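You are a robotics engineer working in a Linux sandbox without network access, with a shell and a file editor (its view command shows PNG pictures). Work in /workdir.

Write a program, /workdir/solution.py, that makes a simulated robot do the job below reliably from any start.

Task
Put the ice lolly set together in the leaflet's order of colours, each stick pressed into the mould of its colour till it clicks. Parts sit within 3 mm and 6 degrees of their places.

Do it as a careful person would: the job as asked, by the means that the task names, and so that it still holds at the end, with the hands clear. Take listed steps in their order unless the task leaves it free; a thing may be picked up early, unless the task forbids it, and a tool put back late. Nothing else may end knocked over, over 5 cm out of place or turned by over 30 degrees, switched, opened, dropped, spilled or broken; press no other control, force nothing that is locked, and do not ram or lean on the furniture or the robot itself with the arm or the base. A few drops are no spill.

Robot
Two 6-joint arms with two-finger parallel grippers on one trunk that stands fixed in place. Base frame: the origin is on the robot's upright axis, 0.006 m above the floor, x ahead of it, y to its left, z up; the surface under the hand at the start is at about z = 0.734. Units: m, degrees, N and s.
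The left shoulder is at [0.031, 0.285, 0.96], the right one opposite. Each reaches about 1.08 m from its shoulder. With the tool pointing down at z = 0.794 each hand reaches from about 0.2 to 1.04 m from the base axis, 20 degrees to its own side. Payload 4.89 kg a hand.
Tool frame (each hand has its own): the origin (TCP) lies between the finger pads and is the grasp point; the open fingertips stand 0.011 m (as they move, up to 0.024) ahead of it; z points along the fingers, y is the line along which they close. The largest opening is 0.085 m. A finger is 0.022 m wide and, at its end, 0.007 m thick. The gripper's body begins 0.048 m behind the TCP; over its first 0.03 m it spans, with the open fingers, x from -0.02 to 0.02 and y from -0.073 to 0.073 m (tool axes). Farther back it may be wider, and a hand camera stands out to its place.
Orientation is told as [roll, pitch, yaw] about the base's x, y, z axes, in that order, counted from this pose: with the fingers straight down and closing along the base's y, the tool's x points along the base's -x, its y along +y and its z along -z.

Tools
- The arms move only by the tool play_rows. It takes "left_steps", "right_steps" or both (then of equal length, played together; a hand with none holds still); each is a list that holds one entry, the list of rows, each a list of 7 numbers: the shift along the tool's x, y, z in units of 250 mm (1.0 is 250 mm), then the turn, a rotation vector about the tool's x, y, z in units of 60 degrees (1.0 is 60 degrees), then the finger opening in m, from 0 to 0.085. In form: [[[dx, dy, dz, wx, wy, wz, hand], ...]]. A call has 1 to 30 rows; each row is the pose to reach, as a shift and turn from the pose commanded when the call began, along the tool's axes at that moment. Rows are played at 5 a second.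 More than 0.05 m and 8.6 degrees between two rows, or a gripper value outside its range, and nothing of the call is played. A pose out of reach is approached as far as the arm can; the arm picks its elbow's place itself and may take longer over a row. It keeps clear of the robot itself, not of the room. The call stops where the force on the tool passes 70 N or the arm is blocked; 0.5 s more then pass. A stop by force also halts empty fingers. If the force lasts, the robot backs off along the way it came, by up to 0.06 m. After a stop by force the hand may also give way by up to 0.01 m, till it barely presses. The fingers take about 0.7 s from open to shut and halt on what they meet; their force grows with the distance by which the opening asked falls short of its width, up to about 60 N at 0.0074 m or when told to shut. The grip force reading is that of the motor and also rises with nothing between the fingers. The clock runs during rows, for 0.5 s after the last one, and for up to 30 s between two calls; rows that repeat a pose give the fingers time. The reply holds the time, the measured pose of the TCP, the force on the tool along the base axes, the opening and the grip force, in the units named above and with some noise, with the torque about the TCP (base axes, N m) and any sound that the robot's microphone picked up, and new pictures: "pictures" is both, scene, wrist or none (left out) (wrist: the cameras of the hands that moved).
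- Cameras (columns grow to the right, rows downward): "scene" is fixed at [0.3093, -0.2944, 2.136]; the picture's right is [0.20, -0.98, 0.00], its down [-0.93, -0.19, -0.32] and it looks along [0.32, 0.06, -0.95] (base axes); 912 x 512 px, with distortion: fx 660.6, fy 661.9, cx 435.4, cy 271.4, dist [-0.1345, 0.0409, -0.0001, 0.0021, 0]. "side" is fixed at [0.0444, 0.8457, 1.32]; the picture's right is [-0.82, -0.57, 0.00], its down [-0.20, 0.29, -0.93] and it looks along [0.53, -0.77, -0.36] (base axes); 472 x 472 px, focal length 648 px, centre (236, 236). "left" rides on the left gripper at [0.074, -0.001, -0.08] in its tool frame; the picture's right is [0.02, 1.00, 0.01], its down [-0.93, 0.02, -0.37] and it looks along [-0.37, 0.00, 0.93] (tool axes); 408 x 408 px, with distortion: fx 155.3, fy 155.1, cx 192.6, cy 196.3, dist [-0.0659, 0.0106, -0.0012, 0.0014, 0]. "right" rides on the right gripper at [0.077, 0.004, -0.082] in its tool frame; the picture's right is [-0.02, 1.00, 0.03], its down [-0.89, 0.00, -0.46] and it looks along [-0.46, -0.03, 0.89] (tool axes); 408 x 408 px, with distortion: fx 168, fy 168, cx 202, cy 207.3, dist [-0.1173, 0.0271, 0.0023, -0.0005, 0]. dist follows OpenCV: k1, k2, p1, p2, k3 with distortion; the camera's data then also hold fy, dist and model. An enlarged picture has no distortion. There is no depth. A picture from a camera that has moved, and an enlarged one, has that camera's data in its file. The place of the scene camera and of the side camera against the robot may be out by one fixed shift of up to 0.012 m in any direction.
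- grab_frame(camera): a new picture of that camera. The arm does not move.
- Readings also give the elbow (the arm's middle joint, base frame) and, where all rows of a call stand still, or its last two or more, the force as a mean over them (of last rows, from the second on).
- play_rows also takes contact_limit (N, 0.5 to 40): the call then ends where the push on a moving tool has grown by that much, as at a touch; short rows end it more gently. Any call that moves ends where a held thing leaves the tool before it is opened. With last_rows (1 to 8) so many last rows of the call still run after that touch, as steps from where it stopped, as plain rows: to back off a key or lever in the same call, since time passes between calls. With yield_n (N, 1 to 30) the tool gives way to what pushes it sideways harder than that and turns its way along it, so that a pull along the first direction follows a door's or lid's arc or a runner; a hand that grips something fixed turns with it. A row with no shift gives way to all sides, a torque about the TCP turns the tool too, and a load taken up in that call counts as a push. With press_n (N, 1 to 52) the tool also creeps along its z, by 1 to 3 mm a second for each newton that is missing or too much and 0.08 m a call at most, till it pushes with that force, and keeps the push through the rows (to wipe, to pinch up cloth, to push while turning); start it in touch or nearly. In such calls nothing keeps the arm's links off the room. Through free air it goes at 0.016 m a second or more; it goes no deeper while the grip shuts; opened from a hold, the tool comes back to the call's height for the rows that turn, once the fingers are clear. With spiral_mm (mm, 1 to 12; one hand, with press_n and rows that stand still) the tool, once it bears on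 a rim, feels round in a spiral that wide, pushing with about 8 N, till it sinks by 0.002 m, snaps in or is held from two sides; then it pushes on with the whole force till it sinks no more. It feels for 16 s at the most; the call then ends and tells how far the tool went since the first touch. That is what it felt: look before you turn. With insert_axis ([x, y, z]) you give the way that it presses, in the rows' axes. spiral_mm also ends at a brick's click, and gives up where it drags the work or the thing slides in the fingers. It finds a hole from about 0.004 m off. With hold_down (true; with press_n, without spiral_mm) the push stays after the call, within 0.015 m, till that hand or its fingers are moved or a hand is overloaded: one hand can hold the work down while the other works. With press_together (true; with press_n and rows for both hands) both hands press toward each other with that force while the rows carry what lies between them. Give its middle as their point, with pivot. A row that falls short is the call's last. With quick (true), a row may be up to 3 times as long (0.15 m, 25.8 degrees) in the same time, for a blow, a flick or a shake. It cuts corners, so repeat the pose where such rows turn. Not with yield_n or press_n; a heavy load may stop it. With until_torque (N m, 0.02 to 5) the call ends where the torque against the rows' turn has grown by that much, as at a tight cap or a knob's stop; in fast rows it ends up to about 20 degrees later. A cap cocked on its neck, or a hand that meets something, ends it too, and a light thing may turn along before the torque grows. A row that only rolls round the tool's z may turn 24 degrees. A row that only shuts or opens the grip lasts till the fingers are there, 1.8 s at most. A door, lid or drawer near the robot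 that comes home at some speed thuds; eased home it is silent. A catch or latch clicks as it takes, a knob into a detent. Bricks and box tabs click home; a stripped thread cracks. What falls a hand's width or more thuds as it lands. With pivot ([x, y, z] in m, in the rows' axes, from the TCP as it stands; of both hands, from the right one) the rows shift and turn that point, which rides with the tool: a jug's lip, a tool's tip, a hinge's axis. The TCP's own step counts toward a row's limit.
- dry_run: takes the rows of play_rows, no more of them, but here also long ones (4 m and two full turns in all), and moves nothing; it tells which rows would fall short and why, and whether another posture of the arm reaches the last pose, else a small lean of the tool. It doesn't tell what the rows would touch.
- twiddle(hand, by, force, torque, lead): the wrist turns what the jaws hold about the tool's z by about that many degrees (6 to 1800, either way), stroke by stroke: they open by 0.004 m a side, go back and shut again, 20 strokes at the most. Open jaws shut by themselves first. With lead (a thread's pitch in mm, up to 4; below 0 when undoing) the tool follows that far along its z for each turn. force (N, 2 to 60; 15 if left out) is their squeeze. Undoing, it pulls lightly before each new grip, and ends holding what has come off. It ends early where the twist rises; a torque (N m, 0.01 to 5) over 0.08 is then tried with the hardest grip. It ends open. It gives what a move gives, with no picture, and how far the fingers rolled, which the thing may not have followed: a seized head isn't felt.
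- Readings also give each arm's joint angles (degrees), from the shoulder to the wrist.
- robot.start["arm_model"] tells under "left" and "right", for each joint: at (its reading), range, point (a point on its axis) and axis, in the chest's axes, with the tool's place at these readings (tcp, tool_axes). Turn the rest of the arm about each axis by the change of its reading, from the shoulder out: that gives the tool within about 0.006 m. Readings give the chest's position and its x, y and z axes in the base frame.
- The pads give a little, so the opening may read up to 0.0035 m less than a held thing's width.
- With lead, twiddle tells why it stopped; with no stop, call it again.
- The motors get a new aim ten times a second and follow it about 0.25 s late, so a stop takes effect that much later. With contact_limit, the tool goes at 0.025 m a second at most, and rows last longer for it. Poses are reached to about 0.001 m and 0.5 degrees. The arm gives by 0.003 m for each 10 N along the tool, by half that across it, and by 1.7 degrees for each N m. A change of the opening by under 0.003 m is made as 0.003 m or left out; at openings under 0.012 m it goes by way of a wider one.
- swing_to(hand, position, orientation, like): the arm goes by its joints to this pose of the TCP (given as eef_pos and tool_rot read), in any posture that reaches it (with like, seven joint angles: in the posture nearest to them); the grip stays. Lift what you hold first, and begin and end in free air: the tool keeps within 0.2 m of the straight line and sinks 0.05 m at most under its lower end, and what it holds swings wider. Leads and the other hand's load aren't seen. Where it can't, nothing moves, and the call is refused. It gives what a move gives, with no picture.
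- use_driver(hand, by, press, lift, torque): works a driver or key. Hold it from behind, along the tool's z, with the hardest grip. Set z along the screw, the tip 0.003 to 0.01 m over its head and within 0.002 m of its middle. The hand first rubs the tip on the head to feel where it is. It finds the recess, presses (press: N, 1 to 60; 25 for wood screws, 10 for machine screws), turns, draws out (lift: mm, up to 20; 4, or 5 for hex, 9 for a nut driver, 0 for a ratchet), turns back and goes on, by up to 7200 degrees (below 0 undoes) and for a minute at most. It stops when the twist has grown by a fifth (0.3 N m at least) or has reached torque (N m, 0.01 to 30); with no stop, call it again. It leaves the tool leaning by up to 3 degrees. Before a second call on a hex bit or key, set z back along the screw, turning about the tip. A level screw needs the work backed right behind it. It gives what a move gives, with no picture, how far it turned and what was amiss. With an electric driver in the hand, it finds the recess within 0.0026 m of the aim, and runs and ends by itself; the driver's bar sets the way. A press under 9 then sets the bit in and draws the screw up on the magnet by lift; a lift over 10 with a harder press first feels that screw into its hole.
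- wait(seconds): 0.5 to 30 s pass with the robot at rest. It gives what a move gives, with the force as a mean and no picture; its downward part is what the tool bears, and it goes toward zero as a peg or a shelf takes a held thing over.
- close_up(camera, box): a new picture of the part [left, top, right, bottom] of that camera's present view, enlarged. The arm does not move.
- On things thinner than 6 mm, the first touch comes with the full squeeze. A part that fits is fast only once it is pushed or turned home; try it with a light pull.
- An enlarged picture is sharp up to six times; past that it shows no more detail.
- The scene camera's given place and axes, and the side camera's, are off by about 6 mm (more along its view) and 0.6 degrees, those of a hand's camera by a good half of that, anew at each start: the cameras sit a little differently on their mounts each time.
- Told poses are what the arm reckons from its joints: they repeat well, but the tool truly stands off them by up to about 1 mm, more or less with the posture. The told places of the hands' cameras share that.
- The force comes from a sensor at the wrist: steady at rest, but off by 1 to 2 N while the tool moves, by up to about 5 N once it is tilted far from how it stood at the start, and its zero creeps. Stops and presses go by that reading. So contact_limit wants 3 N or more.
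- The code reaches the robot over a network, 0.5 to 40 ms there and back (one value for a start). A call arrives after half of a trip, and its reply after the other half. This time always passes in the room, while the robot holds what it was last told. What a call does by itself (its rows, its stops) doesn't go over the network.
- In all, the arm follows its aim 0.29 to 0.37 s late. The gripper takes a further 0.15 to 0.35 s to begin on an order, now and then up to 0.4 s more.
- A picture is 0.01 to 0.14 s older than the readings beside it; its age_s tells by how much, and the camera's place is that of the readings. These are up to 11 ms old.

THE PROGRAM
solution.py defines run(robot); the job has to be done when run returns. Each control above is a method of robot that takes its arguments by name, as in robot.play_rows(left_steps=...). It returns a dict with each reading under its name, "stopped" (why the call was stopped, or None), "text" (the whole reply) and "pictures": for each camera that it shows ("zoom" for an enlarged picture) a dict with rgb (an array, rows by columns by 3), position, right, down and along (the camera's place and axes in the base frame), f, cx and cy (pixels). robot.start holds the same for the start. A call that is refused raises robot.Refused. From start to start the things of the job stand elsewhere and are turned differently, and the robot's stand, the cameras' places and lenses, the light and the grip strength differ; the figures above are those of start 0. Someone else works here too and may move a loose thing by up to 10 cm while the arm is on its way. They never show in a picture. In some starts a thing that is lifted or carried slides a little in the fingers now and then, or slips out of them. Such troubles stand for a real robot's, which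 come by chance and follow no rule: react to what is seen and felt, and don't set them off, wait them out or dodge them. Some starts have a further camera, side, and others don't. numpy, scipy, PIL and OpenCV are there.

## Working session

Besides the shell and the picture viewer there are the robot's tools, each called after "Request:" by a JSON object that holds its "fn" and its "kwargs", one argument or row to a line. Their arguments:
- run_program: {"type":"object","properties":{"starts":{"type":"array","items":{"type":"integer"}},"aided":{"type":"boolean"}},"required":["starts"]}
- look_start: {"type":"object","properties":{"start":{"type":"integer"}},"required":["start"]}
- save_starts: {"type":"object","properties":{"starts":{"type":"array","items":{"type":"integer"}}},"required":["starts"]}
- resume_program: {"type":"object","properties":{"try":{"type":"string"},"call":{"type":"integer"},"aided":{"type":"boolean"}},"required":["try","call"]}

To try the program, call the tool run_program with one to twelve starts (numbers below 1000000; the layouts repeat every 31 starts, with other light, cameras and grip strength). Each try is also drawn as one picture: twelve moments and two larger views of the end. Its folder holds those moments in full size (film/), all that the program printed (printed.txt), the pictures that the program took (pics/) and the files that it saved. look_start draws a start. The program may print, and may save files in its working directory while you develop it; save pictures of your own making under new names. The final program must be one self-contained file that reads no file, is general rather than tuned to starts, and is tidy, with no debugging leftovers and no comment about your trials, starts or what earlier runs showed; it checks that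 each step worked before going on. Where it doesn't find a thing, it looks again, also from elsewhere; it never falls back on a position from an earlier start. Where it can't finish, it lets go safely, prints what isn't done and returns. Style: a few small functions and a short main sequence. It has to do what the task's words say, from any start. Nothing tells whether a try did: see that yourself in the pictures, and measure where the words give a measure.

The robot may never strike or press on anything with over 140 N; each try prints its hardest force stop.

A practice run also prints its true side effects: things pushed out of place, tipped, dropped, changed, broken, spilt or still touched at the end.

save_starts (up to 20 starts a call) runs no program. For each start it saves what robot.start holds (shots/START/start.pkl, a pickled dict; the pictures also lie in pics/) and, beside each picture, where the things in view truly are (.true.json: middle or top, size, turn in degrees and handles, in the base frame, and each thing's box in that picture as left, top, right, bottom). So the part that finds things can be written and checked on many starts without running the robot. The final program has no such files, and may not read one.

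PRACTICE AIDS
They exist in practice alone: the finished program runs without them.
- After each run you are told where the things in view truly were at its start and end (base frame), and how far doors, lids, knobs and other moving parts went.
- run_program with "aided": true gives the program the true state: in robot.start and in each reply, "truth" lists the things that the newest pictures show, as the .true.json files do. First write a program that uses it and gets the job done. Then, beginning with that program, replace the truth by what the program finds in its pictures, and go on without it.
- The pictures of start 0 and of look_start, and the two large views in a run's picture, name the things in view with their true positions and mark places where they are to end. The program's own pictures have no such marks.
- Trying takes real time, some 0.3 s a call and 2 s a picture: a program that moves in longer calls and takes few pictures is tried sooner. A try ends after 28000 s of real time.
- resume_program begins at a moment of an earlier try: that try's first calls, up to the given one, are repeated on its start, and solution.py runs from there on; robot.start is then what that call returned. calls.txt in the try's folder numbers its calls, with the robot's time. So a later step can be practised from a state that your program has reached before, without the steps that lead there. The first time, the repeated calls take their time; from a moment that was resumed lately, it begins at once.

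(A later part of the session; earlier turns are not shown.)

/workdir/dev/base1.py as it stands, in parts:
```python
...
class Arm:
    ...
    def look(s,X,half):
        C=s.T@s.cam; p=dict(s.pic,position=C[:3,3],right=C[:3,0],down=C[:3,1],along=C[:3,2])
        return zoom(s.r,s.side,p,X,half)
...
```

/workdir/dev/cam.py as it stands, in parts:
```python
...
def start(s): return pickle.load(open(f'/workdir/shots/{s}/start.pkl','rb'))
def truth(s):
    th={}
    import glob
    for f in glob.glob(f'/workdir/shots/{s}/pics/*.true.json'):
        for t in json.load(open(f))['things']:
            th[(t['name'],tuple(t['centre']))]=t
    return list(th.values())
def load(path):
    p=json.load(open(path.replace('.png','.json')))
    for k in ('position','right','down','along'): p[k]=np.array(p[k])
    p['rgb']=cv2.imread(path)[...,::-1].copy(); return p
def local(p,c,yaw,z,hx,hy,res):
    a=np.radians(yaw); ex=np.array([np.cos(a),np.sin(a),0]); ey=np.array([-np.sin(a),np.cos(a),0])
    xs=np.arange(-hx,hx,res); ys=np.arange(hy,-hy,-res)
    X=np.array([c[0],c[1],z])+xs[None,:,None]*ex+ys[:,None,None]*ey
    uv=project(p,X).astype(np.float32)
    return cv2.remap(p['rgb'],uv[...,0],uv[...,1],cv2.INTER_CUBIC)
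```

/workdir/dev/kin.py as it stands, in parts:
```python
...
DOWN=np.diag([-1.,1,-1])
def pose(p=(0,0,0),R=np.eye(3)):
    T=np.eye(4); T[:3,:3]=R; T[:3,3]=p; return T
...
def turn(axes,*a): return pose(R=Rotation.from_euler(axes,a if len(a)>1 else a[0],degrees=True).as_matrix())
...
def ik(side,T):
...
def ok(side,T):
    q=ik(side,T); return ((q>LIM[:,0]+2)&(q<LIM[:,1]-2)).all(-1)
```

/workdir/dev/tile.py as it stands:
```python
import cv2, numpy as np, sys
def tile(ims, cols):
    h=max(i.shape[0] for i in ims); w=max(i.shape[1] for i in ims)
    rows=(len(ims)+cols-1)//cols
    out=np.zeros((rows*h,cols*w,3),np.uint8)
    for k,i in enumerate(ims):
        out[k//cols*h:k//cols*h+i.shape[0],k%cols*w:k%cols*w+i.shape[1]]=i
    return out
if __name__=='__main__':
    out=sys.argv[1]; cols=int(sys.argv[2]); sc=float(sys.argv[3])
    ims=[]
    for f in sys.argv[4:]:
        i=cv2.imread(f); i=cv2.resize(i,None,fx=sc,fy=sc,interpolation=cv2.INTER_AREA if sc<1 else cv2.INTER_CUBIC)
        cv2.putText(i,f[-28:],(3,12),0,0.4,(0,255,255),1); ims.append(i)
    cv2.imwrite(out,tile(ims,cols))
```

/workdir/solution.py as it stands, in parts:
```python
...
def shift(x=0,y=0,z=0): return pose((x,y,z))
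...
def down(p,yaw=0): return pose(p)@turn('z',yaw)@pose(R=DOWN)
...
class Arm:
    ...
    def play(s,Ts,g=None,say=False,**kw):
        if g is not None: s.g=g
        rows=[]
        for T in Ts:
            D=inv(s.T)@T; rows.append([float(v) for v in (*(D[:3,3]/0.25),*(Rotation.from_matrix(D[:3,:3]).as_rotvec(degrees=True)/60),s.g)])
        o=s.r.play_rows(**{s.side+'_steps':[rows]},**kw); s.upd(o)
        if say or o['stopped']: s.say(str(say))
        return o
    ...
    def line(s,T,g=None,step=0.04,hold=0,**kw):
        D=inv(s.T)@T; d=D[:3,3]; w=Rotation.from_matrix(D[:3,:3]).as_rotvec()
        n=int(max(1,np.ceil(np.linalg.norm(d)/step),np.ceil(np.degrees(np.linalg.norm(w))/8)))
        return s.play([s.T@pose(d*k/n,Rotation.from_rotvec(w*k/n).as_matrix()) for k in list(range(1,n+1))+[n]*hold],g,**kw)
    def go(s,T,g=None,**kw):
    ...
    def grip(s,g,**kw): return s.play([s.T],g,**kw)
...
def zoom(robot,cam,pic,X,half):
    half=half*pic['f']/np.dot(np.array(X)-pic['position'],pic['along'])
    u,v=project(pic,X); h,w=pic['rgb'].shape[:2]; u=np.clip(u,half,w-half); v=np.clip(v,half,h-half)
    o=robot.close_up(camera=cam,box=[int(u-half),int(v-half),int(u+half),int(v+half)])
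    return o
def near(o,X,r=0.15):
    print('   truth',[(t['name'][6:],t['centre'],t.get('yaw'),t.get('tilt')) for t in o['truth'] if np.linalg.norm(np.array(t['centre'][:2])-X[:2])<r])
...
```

```bash
cd /workdir; cut -c1-260 runs/009_start12/printed.txt | sed -n 13,44p
```

```text
above l 32.3 [0.7105, -0.0474, 0.9132] [0.0, 0.2, 27.8] F [-0.2, 0.3, -0.1] [-0.03, -0.03, 0.01] g 0.0 42.0  
mould down l 33.7 [0.7094, -0.0469, 0.898] [0.1, -0.5, 28.3] F [0.3, 0.0, 0.4] [0.01, 0.04, 0.01] g 0.0 42.2  
mould down l 35.1 [0.7104, -0.0472, 0.8835] [-0.1, 0.2, 27.8] F [0.4, -0.1, 0.7] [0.01, 0.06, 0.02] g 0.0 41.4  
mould down l 36.9 [0.7101, -0.0475, 0.8627] [0.0, 0.2, 27.8] F [0.1, -0.1, 0.9] [0.02, 0.02, 0.02] g 0.0 41.2  
mould down l 39.4 [0.711, -0.0472, 0.8368] [-0.1, 0.0, 27.8] F [-0.1, -0.3, 1.5] [0.04, 0.01, 0.01] g 0.0 42.1 row 8 (left hand): the force on the tool changed by as much as w 
press l 41.6 [0.711, -0.0472, 0.8367] [-0.2, -0.2, 27.8] F [-2.0, 1.3, 10.3] [0.08, 0.05, 0.01] g 0.0 41.6  
open l 43.6 [0.7108, -0.0472, 0.8365] [-0.1, -0.2, 27.8] F [0.0, -0.1, 0.5] [0.02, 0.02, 0.01] g 0.06 0.0  
   truth [('stand', [0.727, -0.041, 0.777], 28.0, 0), ('rack', [0.727, -0.04, 0.809], 28.0, 0)]
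at r 53.2 [0.8148, -0.2981, 0.8221] [0.2, -0.3, 8.1] F [-0.5, 0.3, -0.2] [-0.04, -0.07, -0.01] g 0.0295 0.1  
grip r 54.6 [0.8147, -0.2982, 0.8222] [0.1, -0.3, 8.1] F [-0.7, 0.3, -0.2] [-0.08, -0.12, 0.0] g 0.0112 51.7  
up r 56.0 [0.8151, -0.2982, 0.9598] [0.3, 0.1, 7.6] F [-0.6, 0.1, -0.5] [-0.02, -0.09, -0.02] g 0.0112 52.3  
above r 59.8 [0.7099, -0.0502, 0.8782] [-0.3, -0.3, -62.3] F [-0.9, 0.1, 0.4] [-0.01, -0.12, 0.01] g 0.0112 51.7  
stick down r 62.2 [0.7091, -0.0499, 0.8534] [0.0, 0.1, -61.8] F [-0.8, 0.2, -0.1] [-0.02, -0.11, -0.01] g 0.0112 51.7  
   truth [('stand', [0.727, -0.041, 0.777], 28.0, 0), ('rack', [0.727, -0.04, 0.809], 28.0, 0), ('stick', [0.709, -0.05, 0.816], -152.0, 1)]
push r 63.4 [0.7093, -0.05, 0.852] [0.0, 0.1, -61.8] F [-0.4, 0.2, -0.1] [-0.02, -0.06, 0.0] g 0.0112 51.7  
push r 64.6 [0.7091, -0.0501, 0.8502] [0.0, 0.1, -61.8] F [-0.8, 0.4, 0.2] [-0.06, -0.1, 0.0] g 0.0112 51.4  
push r 65.8 [0.7091, -0.0501, 0.849] [0.0, 0.1, -61.8] F [-0.7, 0.5, 0.5] [-0.06, -0.1, 0.0] g 0.0112 51.5  
push r 67.0 [0.7093, -0.0502, 0.8469] [0.0, 0.1, -61.8] F [-0.8, 0.1, 0.5] [0.0, -0.1, 0.0] g 0.0112 51.4  
push r 68.2 [0.7091, -0.0501, 0.846] [0.0, 0.1, -61.8] F [-0.9, 0.0, -0.1] [0.0, -0.13, 0.0] g 0.0112 52.0  
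push r 69.4 [0.7091, -0.0501, 0.8448] [0.0, 0.1, -61.8] F [-0.9, -0.3, -0.1] [0.05, -0.13, -0.01] g 0.0112 51.9  
push r 70.6 [0.7093, -0.05, 0.844] [0.0, 0.0, -61.8] F [-0.9, -0.3, 2.9] [-0.02, -0.04, 0.0] g 0.0112 51.6  
push r 71.8 [0.7094, -0.0499, 0.8439] [-0.1, 0.0, -61.8] F [-1.0, -0.9, 6.3] [-0.01, 0.07, -0.02] g 0.0112 52.0  
push r 73.0 [0.7095, -0.0499, 0.8439] [-0.1, -0.1, -61.8] F [-2.0, -0.8, 8.0] [-0.07, 0.02, -0.01] g 0.0112 52.1  
push r 74.2 [0.7096, -0.0498, 0.8439] [-0.1, -0.1, -61.8] F [-2.6, -1.0, 12.6] [-0.13, 0.07, -0.02] g 0.0112 51.6  
push r 75.4 [0.7098, -0.0497, 0.8439] [-0.2, -0.1, -61.8] F [-2.7, -0.8, 14.3] [-0.19, 0.16, -0.02] g 0.0112 51.8  
push r 76.6 [0.7099, -0.0495, 0.844] [-0.2, -0.2, -61.8] F [-3.7, -1.5, 18.2] [-0.19, 0.16, -0.03] g 0.0112 51.7  
   truth [('stand', [0.727, -0.041, 0.777], 28.0, 0), ('rack', [0.727, -0.04, 0.809], 28.0, 0), ('stick', [0.71, -0.05, 0.806], -152.0, 0)]
ease r 77.8 [0.7091, -0.0497, 0.8471] [0.0, 0.1, -61.8] F [-0.6, 0.1, -0.7] [0.0, -0.08, -0.01] g 0.0112 51.8  
open r 79.2 [0.7091, -0.0497, 0.8471] [0.0, 0.1, -61.8] F [-0.5, -0.1, -0.5] [0.02, -0.08, -0.01] g 0.0295 0.0  
   truth [('stand', [0.727, -0.041, 0.777], 28.0, 0), ('rack', [0.727, -0.04, 0.809], 28.0, 0), ('stick', [0.709, -0.05, 0.806], -152.0, 0)]
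[[-9.41473796e-01 -2.41921896e-01  2.34735781e-01  9.32720019e-01]
 [-2.34735781e-01  9.70295726e-01  5.85262036e-02 -3.99828543e-01]
```

```bash
cd /workdir; cut -c1-360 runs/009_start12/printed.txt | sed -n 8,13p; grep -n "0.755,0.194" solution.py
```

```text
open l 20.0 [0.7265, -0.0412, 0.8166] [-0.2, 0.0, 28.1] F [0.0, 0.4, 0.7] [-0.04, 0.0, 0.01] g 0.08 0.0  
   truth [('stand', [0.727, -0.041, 0.777], 28.0, 0), ('rack', [0.727, -0.041, 0.809], 28.0, 0)]
at l 25.1 [0.7548, 0.1943, 0.8276] [0.0, -0.4, 100.7] F [-0.2, -0.4, 0.9] [0.06, -0.04, 0.02] g 0.06 0.1  
grip l 27.1 [0.7548, 0.1944, 0.8273] [0.0, -0.4, 100.7] F [0.1, -0.2, 0.5] [0.04, 0.02, 0.01] g 0.0473 50.6  
up l 28.5 [0.7547, 0.1941, 0.949] [0.2, 0.1, 101.2] F [-0.4, 0.1, -0.4] [-0.01, -0.05, 0.0] g 0.0 2.2 row 4 (left hand): the held thing left the tool; the commanded p 
above l 32.3 [0.7105, -0.0474, 0.9132] [0.0, 0.2, 27.8] F [-0.2, 0.3, -0.1] [-0.03, -0.03, 0.01] g 0.0 42.0  
102:    L.go(down([0.755,0.194,0.93],101),0.06)
103:    L.line(down([0.755,0.194,0.828],101),say='at'); L.grip(0.0,say='grip')
104:    L.line(down([0.755,0.194,0.95],101),say='up')
```

```bash
cd /workdir; python3 - <<'E'
s=open('solution.py').read()
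a=s.index("    L.go(down([0.755,0.194,0.93],101),0.06)")
s=s[:a]+'''
    def mould(p,yaw,x,dx,dy):
        for k in range(3):
            L.go(down([*p[:2],0.93],yaw),0.06)
            L.line(down([*p[:2],p[2]+0.044],yaw),say='at'); L.grip(0.0,say='grip')
            L.line(down([*p[:2],0.95],yaw),step=0.02,say='up')
            if L.o['left_grip_width']>0.03: break
        L.go(at(x+dx,0.2,y=dy)); L.line(at(x+dx,0.175,y=dy),hold=2,say='above')
        for z in (0.15,0.10):
            L.line(at(x+dx,z,y=dy),contact_limit=6,step=0.004,say='mould down')
        L.grip(0.06,say='open'); L.line(at(x,0.2))
    mould([0.755,0.194,0.781],101,-0.019,0.002,0.002)
    mould([0.819,0.281,0.781],101,-0.057,0.001,0.0)
    L.go(down([0.5,0.4,1.05]))
    near(zoom(robot,'side',sd,c+[0,0,.06],0.17),c,.08)
    for p,x,dx in (([0.815,-0.298],-0.019,0.001),([0.806,-0.226],-0.057,-0.0012)):
        R.go(down([*p,0.92],8),0.03)
        R.line(down([*p,0.821],8),say='at'); R.grip(0.0,say='grip')
        R.line(down([*p,0.96],8),say='up')
        R.go(at(x+dx,0.21,-90)); R.line(at(x+dx,0.145,-90),hold=2,say='above')
        R.line(at(x+dx,0.12,-90),contact_limit=4,step=0.003,say='stick down')
        near(zoom(robot,'side',sd,c+[-.03,-.02,.1],0.06),c,.08)
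        for f in (5,10,15,20,30,40):
            R.play([R.T]*8,press_n=f,say='push')
        near(zoom(robot,'side',sd,c+[-.03,-.02,.1],0.06),c,.08)
        R.line(R.T@shift(z=-0.01),say='pull')
        near(zoom(robot,'side',sd,c+[-.03,-.02,.1],0.06),c,.08)
        R.line(R.T@shift(z=0.01),say='back')
        R.grip(0.03,say='open'); R.line(at(x,0.22,-90))
'''
open('solution.py','w').write(s)
E
```

```text
(no output)
```

Request:
{"fn": "run_program", "kwargs": {
  "starts": [12],
  "aided": true
}}

```text
start 12: the program ran to its end; ended at 125 s after 75 calls; force stops 0; side effects: none; picture: runs/010_start12/film.png
truly, at the start (base frame, m): lolly stand middle [0.726, -0.041, 0.777], turned 28.0 degrees; lolly rack middle [0.796, 0.37, 0.757], turned 11.0 degrees; lolly mould middle [0.819, 0.281, 0.781], turned -79.0 degrees; lolly mould middle [0.777, 0.101, 0.775], turned -88.0 degrees; lolly mould middle [0.688, 0.225, 0.781], turned 167.0 degrees; lolly mould middle [0.891, 0.115, 0.745], turned -97.0 degrees; lolly mould middle [1.09, 0.272, 0.775], turned 71.0 degrees; lolly mould middle [0.755, 0.194, 0.781], turned -79.0 degrees; lolly stick middle [0.916, -0.065, 0.748], turned 180.0 degrees; lolly stick middle [0.679, -0.313, 0.754], turned -101.0 degrees; lolly stick middle [0.92, -0.403, 0.748], turned -166.0 degrees; lolly stick middle [0.687, -0.177, 0.748], turned -16.0 degrees; lolly stick middle [0.806, -0.226, 0.784], turned -82.0 degrees; lolly stick middle [0.815, -0.298, 0.784], turned -82.0 degrees; mould board middle [0.814, 0.285, 0.756], turned -79.0 degrees; stick board middle [0.806, -0.263, 0.756], turned -82.0 degrees
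truly, at the end (base frame, m): lolly stand middle [0.727, -0.039, 0.777], turned 28.0 degrees; lolly rack middle [0.728, -0.039, 0.809], turned 28.0 degrees; lolly mould middle [0.677, -0.067, 0.793], turned -152.0 degrees; lolly mould middle [0.777, 0.101, 0.775], turned -88.0 degrees; lolly mould middle [0.688, 0.225, 0.781], turned 167.0 degrees; lolly mould middle [0.891, 0.115, 0.745], turned -97.0 degrees; lolly mould middle [1.09, 0.272, 0.775], turned 71.0 degrees; lolly mould middle [0.712, -0.049, 0.793], turned -152.0 degrees; lolly stick middle [0.916, -0.065, 0.748], turned 180.0 degrees; lolly stick middle [0.679, -0.313, 0.754], turned -101.0 degrees; lolly stick middle [0.92, -0.403, 0.748], turned -166.0 degrees; lolly stick middle [0.687, -0.177, 0.748], turned -16.0 degrees; lolly stick middle [0.678, -0.067, 0.83], turned -152.0 degrees; lolly stick middle [0.712, -0.049, 0.828], turned -152.0 degrees; stick board middle [0.806, -0.263, 0.756], turned -82.0 degrees; mould board middle [0.814, 0.285, 0.756], turned -79.0 degrees
7 [0.8059, -0.2258, 0.8216] [-0.1, -0.2, 8.1] F [-1.0, 0.2, 0.1] [-0.02, -0.13, 0.0] g 0.0295 0.1  
grip r 100.1 [0.8059, -0.2258, 0.8211] [-0.1, -0.2, 8.1] F [-1.0, 0.4, -0.3] [-0.06, -0.13, 0.0] g 0.0112 51.5  
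up r 101.5 [0.8063, -0.2261, 0.9601] [-0.1, -0.2, 8.1] F [-0.9, 0.6, -0.5] [-0.09, -0.13, -0.01] g 0.0112 51.4  
above r 105.3 [0.675, -0.068, 0.8774] [-0.1, 0.0, -61.9] F [-0.7, 0.7, 0.5] [-0.1, -0.1, -0.01] g 0.0112 52.0  
stick down r 106.8 [0.6751, -0.0681, 0.8722] [-0.1, 0.0, -61.9] F [-0.9, 0.6, 0.9] [-0.09, -0.11, -0.01] g 0.0112 51.9 row 5 (right hand): the force on the tool changed by as much as  
   truth [('stand', [0.727, -0.039, 0.777], 28.0, 0), ('rack', [0.728, -0.039, 0.809], 28.0, 0), ('mould', [0.677, -0.066, 0.793], -152.0, 0), ('mould', [0.712, -0.049, 0.793], -152.0, 0), ('stick', [0.674, -0.068, 0.835], -152.0, 0), ('stick', [0.712, -0.049, 0.828], -152.0, 0)]
push r 109.0 [0.6752, -0.0682, 0.8721] [-0.1, -0.1, -61.9] F [-1.0, 0.3, 4.7] [-0.12, -0.03, -0.01] g 0.0112 51.9  
push r 111.2 [0.6753, -0.0679, 0.872] [-0.1, -0.1, -61.9] F [-2.7, 0.1, 10.8] [-0.18, -0.03, -0.02] g 0.0112 51.6  
push r 113.4 [0.6752, -0.0678, 0.872] [0.1, -0.2, -61.9] F [-1.0, -0.1, 14.7] [-0.22, -0.02, -0.01] g 0.0112 51.9  
push r 115.6 [0.6753, -0.0677, 0.872] [0.1, -0.2, -61.9] F [-1.8, -0.7, 18.7] [-0.24, 0.02, -0.01] g 0.0112 51.4  
push r 117.8 [0.6755, -0.0675, 0.8719] [0.0, -0.2, -61.9] F [-4.0, -1.8, 29.0] [-0.27, 0.16, -0.01] g 0.0112 52.2  
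push r 120.0 [0.6757, -0.0674, 0.8718] [0.0, -0.2, -61.9] F [-6.5, -2.6, 38.5] [-0.33, 0.23, 0.0] g 0.0112 51.2  
   truth [('stand', [0.727, -0.039, 0.777], 28.0, 0), ('rack', [0.728, -0.039, 0.809], 28.0, 0), ('mould', [0.678, -0.066, 0.793], -152.0, 0), ('mould', [0.712, -0.049, 0.793], -152.0, 0), ('stick', [0.675, -0.067, 0.835], -152.0, 0), ('stick', [0.712, -0.049, 0.828], -152.0, 0)]
pull r 120.8 [0.6756, -0.0676, 0.8719] [0.2, -0.1, -61.9] F [-1.6, 1.3, 18.7] [-0.17, -0.01, 0.0] g 0.0112 51.8  
   truth [('stand', [0.727, -0.039, 0.777], 28.0, 0), ('rack', [0.728, -0.039, 0.809], 28.0, 0), ('mould', [0.678, -0.066, 0.793], -152.0, 0), ('mould', [0.712, -0.049, 0.793], -152.0, 0), ('stick', [0.675, -0.067, 0.835], -152.0, 0), ('stick', [0.712, -0.049, 0.828], -152.0, 0)]
back r 121.6 [0.6756, -0.0676, 0.8718] [0.1, -0.1, -61.9] F [-5.5, -1.0, 38.6] [-0.23, 0.24, 0.0] g 0.0112 52.1  
open r 123.7 [0.677, -0.0678, 0.8721] [0.1, -0.2, -61.9] F [-0.4, 0.7, 0.0] [-0.11, -0.05, -0.02] g 0.0295 0.1
```

```bash
cd /workdir; cut -c1-290 runs/010_start12/printed.txt | sed -n 10,50p;  python3 dev/tile.py v/a.jpg 3 1 $(ls runs/010_start12/pics/*zoom.png | tail -6)
```

```text
at l 25.1 [0.7556, 0.1938, 0.8253] [-0.2, -0.3, 100.8] F [0.0, -0.3, 0.6] [0.05, 0.01, 0.01] g 0.06 0.1  
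grip l 27.0 [0.7548, 0.194, 0.825] [-0.2, -0.3, 100.8] F [0.0, -0.4, 0.2] [0.06, 0.01, 0.01] g 0.0473 51.1  
up l 29.0 [0.7555, 0.194, 0.9504] [0.2, 0.1, 101.3] F [0.3, -0.6, -0.2] [0.09, 0.06, -0.01] g 0.0467 51.2  
above l 32.8 [0.7099, -0.047, 0.9087] [0.1, 0.1, 27.8] F [-0.1, 0.0, -0.2] [0.0, 0.0, 0.02] g 0.0467 51.1  
mould down l 34.8 [0.7104, -0.0475, 0.8828] [0.0, -0.1, 28.2] F [0.3, -2.0, 0.5] [-0.12, 0.02, -0.02] g 0.0467 51.5  
mould down l 38.3 [0.7105, -0.047, 0.8368] [0.1, -0.1, 27.7] F [0.2, -0.1, 1.4] [0.0, 0.05, 0.02] g 0.0467 51.8 row 13 (left hand): the force on the tool changed by as much as  
open l 39.5 [0.7105, -0.047, 0.8367] [0.1, -0.1, 27.7] F [0.1, 0.3, 1.1] [-0.03, 0.02, 0.01] g 0.06 0.1  
at l 44.7 [0.8186, 0.2804, 0.8255] [0.0, 0.1, 101.1] F [-0.4, 0.4, 0.7] [-0.05, -0.04, 0.01] g 0.06 0.0  
grip l 46.7 [0.818, 0.2807, 0.8251] [-0.1, 0.1, 101.1] F [-0.1, 0.1, 0.0] [0.0, 0.0, 0.01] g 0.0467 51.0  
up l 48.7 [0.8194, 0.2803, 0.9494] [0.3, 0.0, 101.1] F [0.2, 0.0, -0.6] [0.01, 0.03, -0.01] g 0.0467 51.5  
above l 52.5 [0.6768, -0.0673, 0.9081] [0.0, 0.1, 27.9] F [-0.6, 0.1, 0.4] [-0.01, -0.07, 0.02] g 0.0467 51.5  
mould down l 54.5 [0.6761, -0.0669, 0.8825] [0.0, 0.0, 27.9] F [0.2, 0.7, 0.2] [-0.01, -0.03, 0.03] g 0.0467 50.6  
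mould down l 58.0 [0.677, -0.0675, 0.8368] [0.0, 0.0, 27.9] F [-0.3, 0.5, 0.8] [0.02, -0.01, 0.01] g 0.0467 51.6 row 13 (left hand): the force on the tool changed by as much as  
open l 59.2 [0.677, -0.0675, 0.8368] [0.0, 0.1, 27.9] F [-0.1, -0.1, 0.1] [0.01, -0.01, 0.02] g 0.06 0.0  
   truth [('stand', [0.727, -0.039, 0.777], 28.0, 0), ('rack', [0.727, -0.04, 0.809], 28.0, 0), ('mould', [0.676, -0.067, 0.793], -152.0, 0), ('mould', [0.71, -0.048, 0.793], -152.0, 0)]
at r 68.8 [0.8149, -0.298, 0.8215] [-0.1, 0.1, 7.9] F [-0.7, 0.0, 0.2] [-0.01, -0.11, 0.0] g 0.0295 0.1  
grip r 70.2 [0.8149, -0.298, 0.8215] [-0.1, 0.1, 7.9] F [-0.5, 0.1, -0.1] [-0.01, -0.06, 0.0] g 0.0112 52.1  
up r 71.6 [0.8144, -0.2988, 0.9607] [0.0, -0.2, 8.1] F [-1.3, 0.4, -0.9] [-0.08, -0.19, -0.02] g 0.0112 51.3  
above r 75.4 [0.7102, -0.05, 0.8786] [0.1, 0.1, -62.3] F [-0.4, 0.4, 0.1] [-0.06, -0.06, -0.01] g 0.0112 51.2  
stick down r 76.8 [0.7106, -0.0504, 0.8721] [0.1, 0.1, -62.3] F [-0.5, 0.2, 1.1] [-0.03, -0.09, -0.01] g 0.0112 52.0 row 5 (right hand): the force on the tool changed by as much as  
   truth [('stand', [0.727, -0.039, 0.777], 28.0, 0), ('rack', [0.727, -0.039, 0.809], 28.0, 2), ('mould', [0.676, -0.066, 0.793], -152.0, 2), ('mould', [0.71, -0.047, 0.793], -152.0, 2), ('stick', [0.711, -0.051, 0.835], -153.0, 0)]
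push r 79.0 [0.7109, -0.0505, 0.8717] [0.2, -0.1, -62.3] F [-0.4, -0.5, 3.7] [-0.14, -0.15, 0.0] g 0.0112 51.7  
push r 81.2 [0.7108, -0.0495, 0.8692] [0.3, -0.2, -62.3] F [-0.5, -0.4, 9.9] [-0.16, -0.1, 0.02] g 0.0112 51.2  
push r 83.4 [0.7109, -0.0495, 0.8691] [0.2, -0.1, -62.2] F [-0.8, 1.1, 13.5] [-0.13, -0.19, 0.02] g 0.0112 52.1  
push r 85.6 [0.7109, -0.0494, 0.869] [0.3, -0.2, -62.2] F [-1.9, 0.5, 19.2] [-0.15, -0.12, 0.01] g 0.0112 51.7  
push r 87.8 [0.7111, -0.0486, 0.8654] [0.1, 0.1, -62.2] F [-3.5, 0.3, 29.2] [-0.14, 0.16, 0.04] g 0.0112 51.7  {'heard': 'snap'}
push r 90.0 [0.7113, -0.0486, 0.8653] [0.3, 0.2, -62.2] F [-5.7, 1.1, 41.0] [-0.17, 0.26, 0.01] g 0.0112 51.9  
   truth [('stand', [0.727, -0.039, 0.777], 28.0, 0), ('rack', [0.728, -0.039, 0.809], 28.0, 0), ('mould', [0.677, -0.066, 0.793], -152.0, 0), ('mould', [0.711, -0.049, 0.793], -152.0, 0), ('stick', [0.712, -0.049, 0.828], -152.0, 0)]
pull r 90.8 [0.7114, -0.0486, 0.8654] [0.2, 0.2, -62.2] F [-1.7, 2.9, 21.4] [-0.07, 0.03, 0.01] g 0.0112 51.8  
   truth [('stand', [0.727, -0.039, 0.777], 28.0, 0), ('rack', [0.728, -0.039, 0.809], 28.0, 0), ('mould', [0.677, -0.066, 0.793], -152.0, 0), ('mould', [0.711, -0.049, 0.793], -152.0, 0), ('stick', [0.712, -0.049, 0.828], -152.0, 0)]
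back r 91.7 [0.7114, -0.0484, 0.8653] [0.2, 0.1, -62.2] F [-5.7, -0.8, 39.4] [-0.18, 0.22, 0.01] g 0.0112 51.7  
open r 93.9 [0.7119, -0.0487, 0.8652] [0.1, 0.2, -62.2] F [-0.5, 0.0, 0.5] [0.01, -0.06, -0.01] g 0.0295 0.1  
at r 98.7 [0.8059, -0.2258, 0.8216] [-0.1, -0.2, 8.1] F [-1.0, 0.2, 0.1] [-0.02, -0.13, 0.0] g 0.0295 0.1  
grip r 100.1 [0.8059, -0.2258, 0.8211] [-0.1, -0.2, 8.1] F [-1.0, 0.4, -0.3] [-0.06, -0.13, 0.0] g 0.0112 51.5  
up r 101.5 [0.8063, -0.2261, 0.9601] [-0.1, -0.2, 8.1] F [-0.9, 0.6, -0.5] [-0.09, -0.13, -0.01] g 0.0112 51.4  
above r 105.3 [0.675, -0.068, 0.8774] [-0.1, 0.0, -61.9] F [-0.7, 0.7, 0.5] [-0.1, -0.1, -0.01] g 0.0112 52.0  
stick down r 106.8 [0.6751, -0.0681, 0.8722] [-0.1, 0.0, -61.9] F [-0.9, 0.6, 0.9] [-0.09, -0.11, -0.01] g 0.0112 51.9 row 5 (right hand): the force on the tool changed by as much as  
   truth [('stand', [0.727, -0.039, 0.777], 28.0, 0), ('rack', [0.728, -0.039, 0.809], 28.0, 0), ('mould', [0.677, -0.066, 0.793], -152.0, 0), ('mould', [0.712, -0.049, 0.793], -152.0, 0), ('stick', [0.674, -0.068, 0.835], -152.0, 0), ('stick', [0.712, -0.049, 0.828], -152.0, 0)]
push r 109.0 [0.6752, -0.0682, 0.8721] [-0.1, -0.1, -61.9] F [-1.0, 0.3, 4.7] [-0.12, -0.03, -0.01] g 0.0112 51.9  
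push r 111.2 [0.6753, -0.0679, 0.872] [-0.1, -0.1, -61.9] F [-2.7, 0.1, 10.8] [-0.18, -0.03, -0.02] g 0.0112 51.6  
push r 113.4 [0.6752, -0.0678, 0.872] [0.1, -0.2, -61.9] F [-1.0, -0.1, 14.7] [-0.22, -0.02, -0.01] g 0.0112 51.9  
```

```bash
cd /workdir
python3 - <<'E'
import sys; sys.path.insert(0,'dev')
from cam import *; from tile import tile
import glob,os
S=sorted(int(os.path.basename(p)) for p in glob.glob('shots/*'))
def lin(c): return (np.asarray(c)/255.)
rows=[]
for s in S:
    d=start(s); p=d['pictures']['scene']; T=truth(s); im=p['rgb'].astype(float)
    b=[t for t in T if t['name']=='stick board'][0]; st=[t for t in T if t['name']=='lolly stand'][0]
    g=np.median(local(p,b['centre'],b['yaw'],b['foot_top_z'][1],.04,.09,.002).reshape(-1,3),0)
    tb=np.median(local(p,st['centre'],0,st['foot_top_z'][0],.25,.4,.004).reshape(-1,3),0)
    w=(im/g*g.mean()).astype(np.float32)/255; hsv=cv2.cvtColor(w,cv2.COLOR_RGB2HSV)
    th=cv2.cvtColor((tb/g*g.mean()/255).astype(np.float32)[None,None],cv2.COLOR_RGB2HSV)[0,0]
    out=[]
    for t in json.load(open(f'shots/{s}/pics/000_scene.true.json'))['things']:
        if t['name']=='lolly stick':
            l,u,r,b_=t['box']; h=hsv[max(u,0):b_,max(l,0):r].reshape(-1,3); ww=w[max(u,0):b_,max(l,0):r].reshape(-1,3)
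            ch=ww/ww.sum(1,keepdims=True); tc=tb/g; tc/=tc.sum()
            dist=np.minimum(np.linalg.norm(ch-tc,axis=1),np.linalg.norm(ch-1/3,axis=1))
            k=np.argsort(-dist)[:len(h)//6]; m=np.median(ww[k],0); out.append(cv2.cvtColor(m[None,None],cv2.COLOR_RGB2HSV)[0,0])
    out.sort(key=lambda a:(a[0]+30)%360)
    print(s,g.astype(int),'T %d/%.2f/%.2f'%tuple(th),' '.join('%d/%.2f/%.2f'%tuple(o) for o in out))
E
```

```text
0 [161 168 145] T 40/0.42/0.70 5/0.76/0.72 24/0.88/0.75 45/0.77/0.74 110/0.55/0.68 215/0.52/0.77 289/0.48/0.49
1 [169 179 168] T 38/0.35/0.70 0/0.70/0.70 23/0.79/0.81 45/0.75/0.75 107/0.48/0.69 212/0.60/0.73 287/0.43/0.55
2 [138 139 124] T 23/0.29/0.68 4/0.78/0.68 26/0.87/0.78 48/0.84/0.75 114/0.49/0.61 217/0.59/0.77 305/0.40/0.39
3 [161 141 139] T 23/0.34/0.73 358/0.76/0.65 22/0.84/0.79 46/0.81/0.87 102/0.62/0.57 214/0.58/0.60 289/0.47/0.57
4 [165 146 142] T 43/0.24/0.68 355/0.75/0.65 20/0.80/0.76 43/0.81/0.69 101/0.57/0.57 219/0.56/0.45 280/0.47/0.41
5 [172 162 156] T 49/0.34/0.67 3/0.72/0.66 24/0.78/0.76 46/0.68/0.73 107/0.54/0.58 215/0.64/0.54 291/0.40/0.54
6 [149 142 136] T 24/0.19/0.68 8/0.77/0.63 28/0.84/0.75 47/0.70/0.50 115/0.47/0.56 216/0.64/0.64 292/0.38/0.50
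7 [154 148 133] T 22/0.29/0.72 0/0.72/0.64 23/0.84/0.67 46/0.82/0.68 110/0.49/0.56 213/0.66/0.54 283/0.49/0.43
8 [138 135 130] T 35/0.29/0.72 354/0.76/0.62 19/0.82/0.78 42/0.79/0.84 103/0.64/0.60 211/0.67/0.57 276/0.56/0.39
9 [181 160 153] T 22/0.19/0.74 2/0.74/0.71 25/0.83/0.85 48/0.73/0.89 104/0.44/0.60 215/0.55/0.81 290/0.46/0.49
10 [161 163 143] T 37/0.30/0.75 0/0.75/0.69 22/0.87/0.77 43/0.84/0.50 106/0.65/0.40 213/0.58/0.78 285/0.44/0.66
11 [187 185 186] T 28/0.24/0.84 358/0.60/0.75 20/0.69/0.79 44/0.66/0.96 107/0.47/0.64 212/0.60/0.64 285/0.43/0.67
12 [136 129 121] T 33/0.32/0.60 5/0.77/0.63 25/0.88/0.64 44/0.86/0.49 109/0.54/0.48 217/0.62/0.52 303/0.35/0.51
13 [141 128 119] T 25/0.29/0.67 358/0.77/0.63 21/0.87/0.71 43/0.83/0.56 104/0.55/0.58 211/0.66/0.69 290/0.44/0.53
15 [163 162 156] T 24/0.33/0.76 357/0.73/0.72 21/0.80/0.85 42/0.69/0.87 103/0.57/0.62 216/0.51/0.70 284/0.53/0.47
16 [169 178 167] T 44/0.37/0.71 3/0.73/0.72 25/0.80/0.83 47/0.73/0.90 106/0.48/0.61 216/0.60/0.60 290/0.42/0.61
17 [121 127 112] T 29/0.22/0.50 5/0.78/0.47 25/0.84/0.54 46/0.70/0.56 111/0.49/0.44 216/0.58/0.59 288/0.46/0.46Traceback (most recent call last):
  File "<stdin>", line 9, in <module>
IndexError: list index out of range
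```

```bash
cd /workdir
cat dev/kin.py dev/base1.py > solution.py; cat >> solution.py <<'E'
def run(robot):
    L=Arm(robot,'left'); R=Arm(robot,'right'); sc=robot.start['pictures']['scene']
    L.go(down([0.33,0.45,1.03])); R.go(down([0.33,-0.45,1.03]))
    o=robot.grab_frame(camera='scene'); T=o['truth']; D={'truth':T,'frame':o['pictures']['scene'],'views':[]}
    g=lambda n:[t for t in T if t['name']==n]
    def keep(tag,cam,o,t=None,A=None):
        D['views'].append(dict(tag=tag,cam=cam,pic=o['pictures']['zoom'],t=t,truth=o['truth'],T=A and A.T,g=A and A.o[cam+'_grip_width'],mount=A and A.cam))
    st=g('lolly stand')[0]; c=np.array(st['centre'])-[0,0,.03]
    for n in ('lolly stand','lolly rack','mould board','stick board'):
        if g(n): keep(n,'scene',zoom(robot,'scene',sc,g(n)[0]['centre'],0.17),g(n)[0])
    keep('leaflet','scene',zoom(robot,'scene',sc,[1.1,c[1],0.82],0.22))
    keep('panel','scene',zoom(robot,'scene',sc,[1.06,c[1]-.13,0.78],0.09))
    P=g('lolly mould')+g('lolly stick')
    for t in P: keep('part','scene',zoom(robot,'scene',sc,t['centre'],0.075),t)
    def view(A,X,dist,dyaw):
        sy=0.42 if A.side=='left' else -0.42
        h=np.degrees(np.arctan2(X[1]-sy,X[0]-.06))
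        for lean in range(0,50,5):
            Rm=(turn('z',h)@turn('y',-lean)@turn('z',dyaw)@pose(R=DOWN))
            Tt=pose(X)@Rm@pose(-(A.cam@shift(z=dist))[:3,3])
            if ok(A.side,Tt) and ik(A.side,Tt)[2]>20: A.go(Tt,0.085); return True
    for A,n in ((L,'lolly rack'),(R,'stick board')):
        for X,dy in ((c,-55),(c,55))+(((np.array(g(n)[0]['centre']),0),) if g(n) else ()):
            if view(A,X,0.33,dy): keep('cal',A.side,A.look(X,0.2),None,A)
        Q=sorted(g('lolly mould' if A is L else 'lolly stick'),key=lambda t:-t['tilt']-t['centre'][0])
        for t in Q[:3]+Q[5:]:
            X=np.array(t['centre'])
            if view(A,X,0.29,0): keep('look',A.side,A.look(X,0.075),t,A)
        A.go(down([0.33,0.45 if A is L else -0.45,1.03]))
    pickle.dump(D,open('data.pkl','wb'))
E
```

```text
(no output)
```

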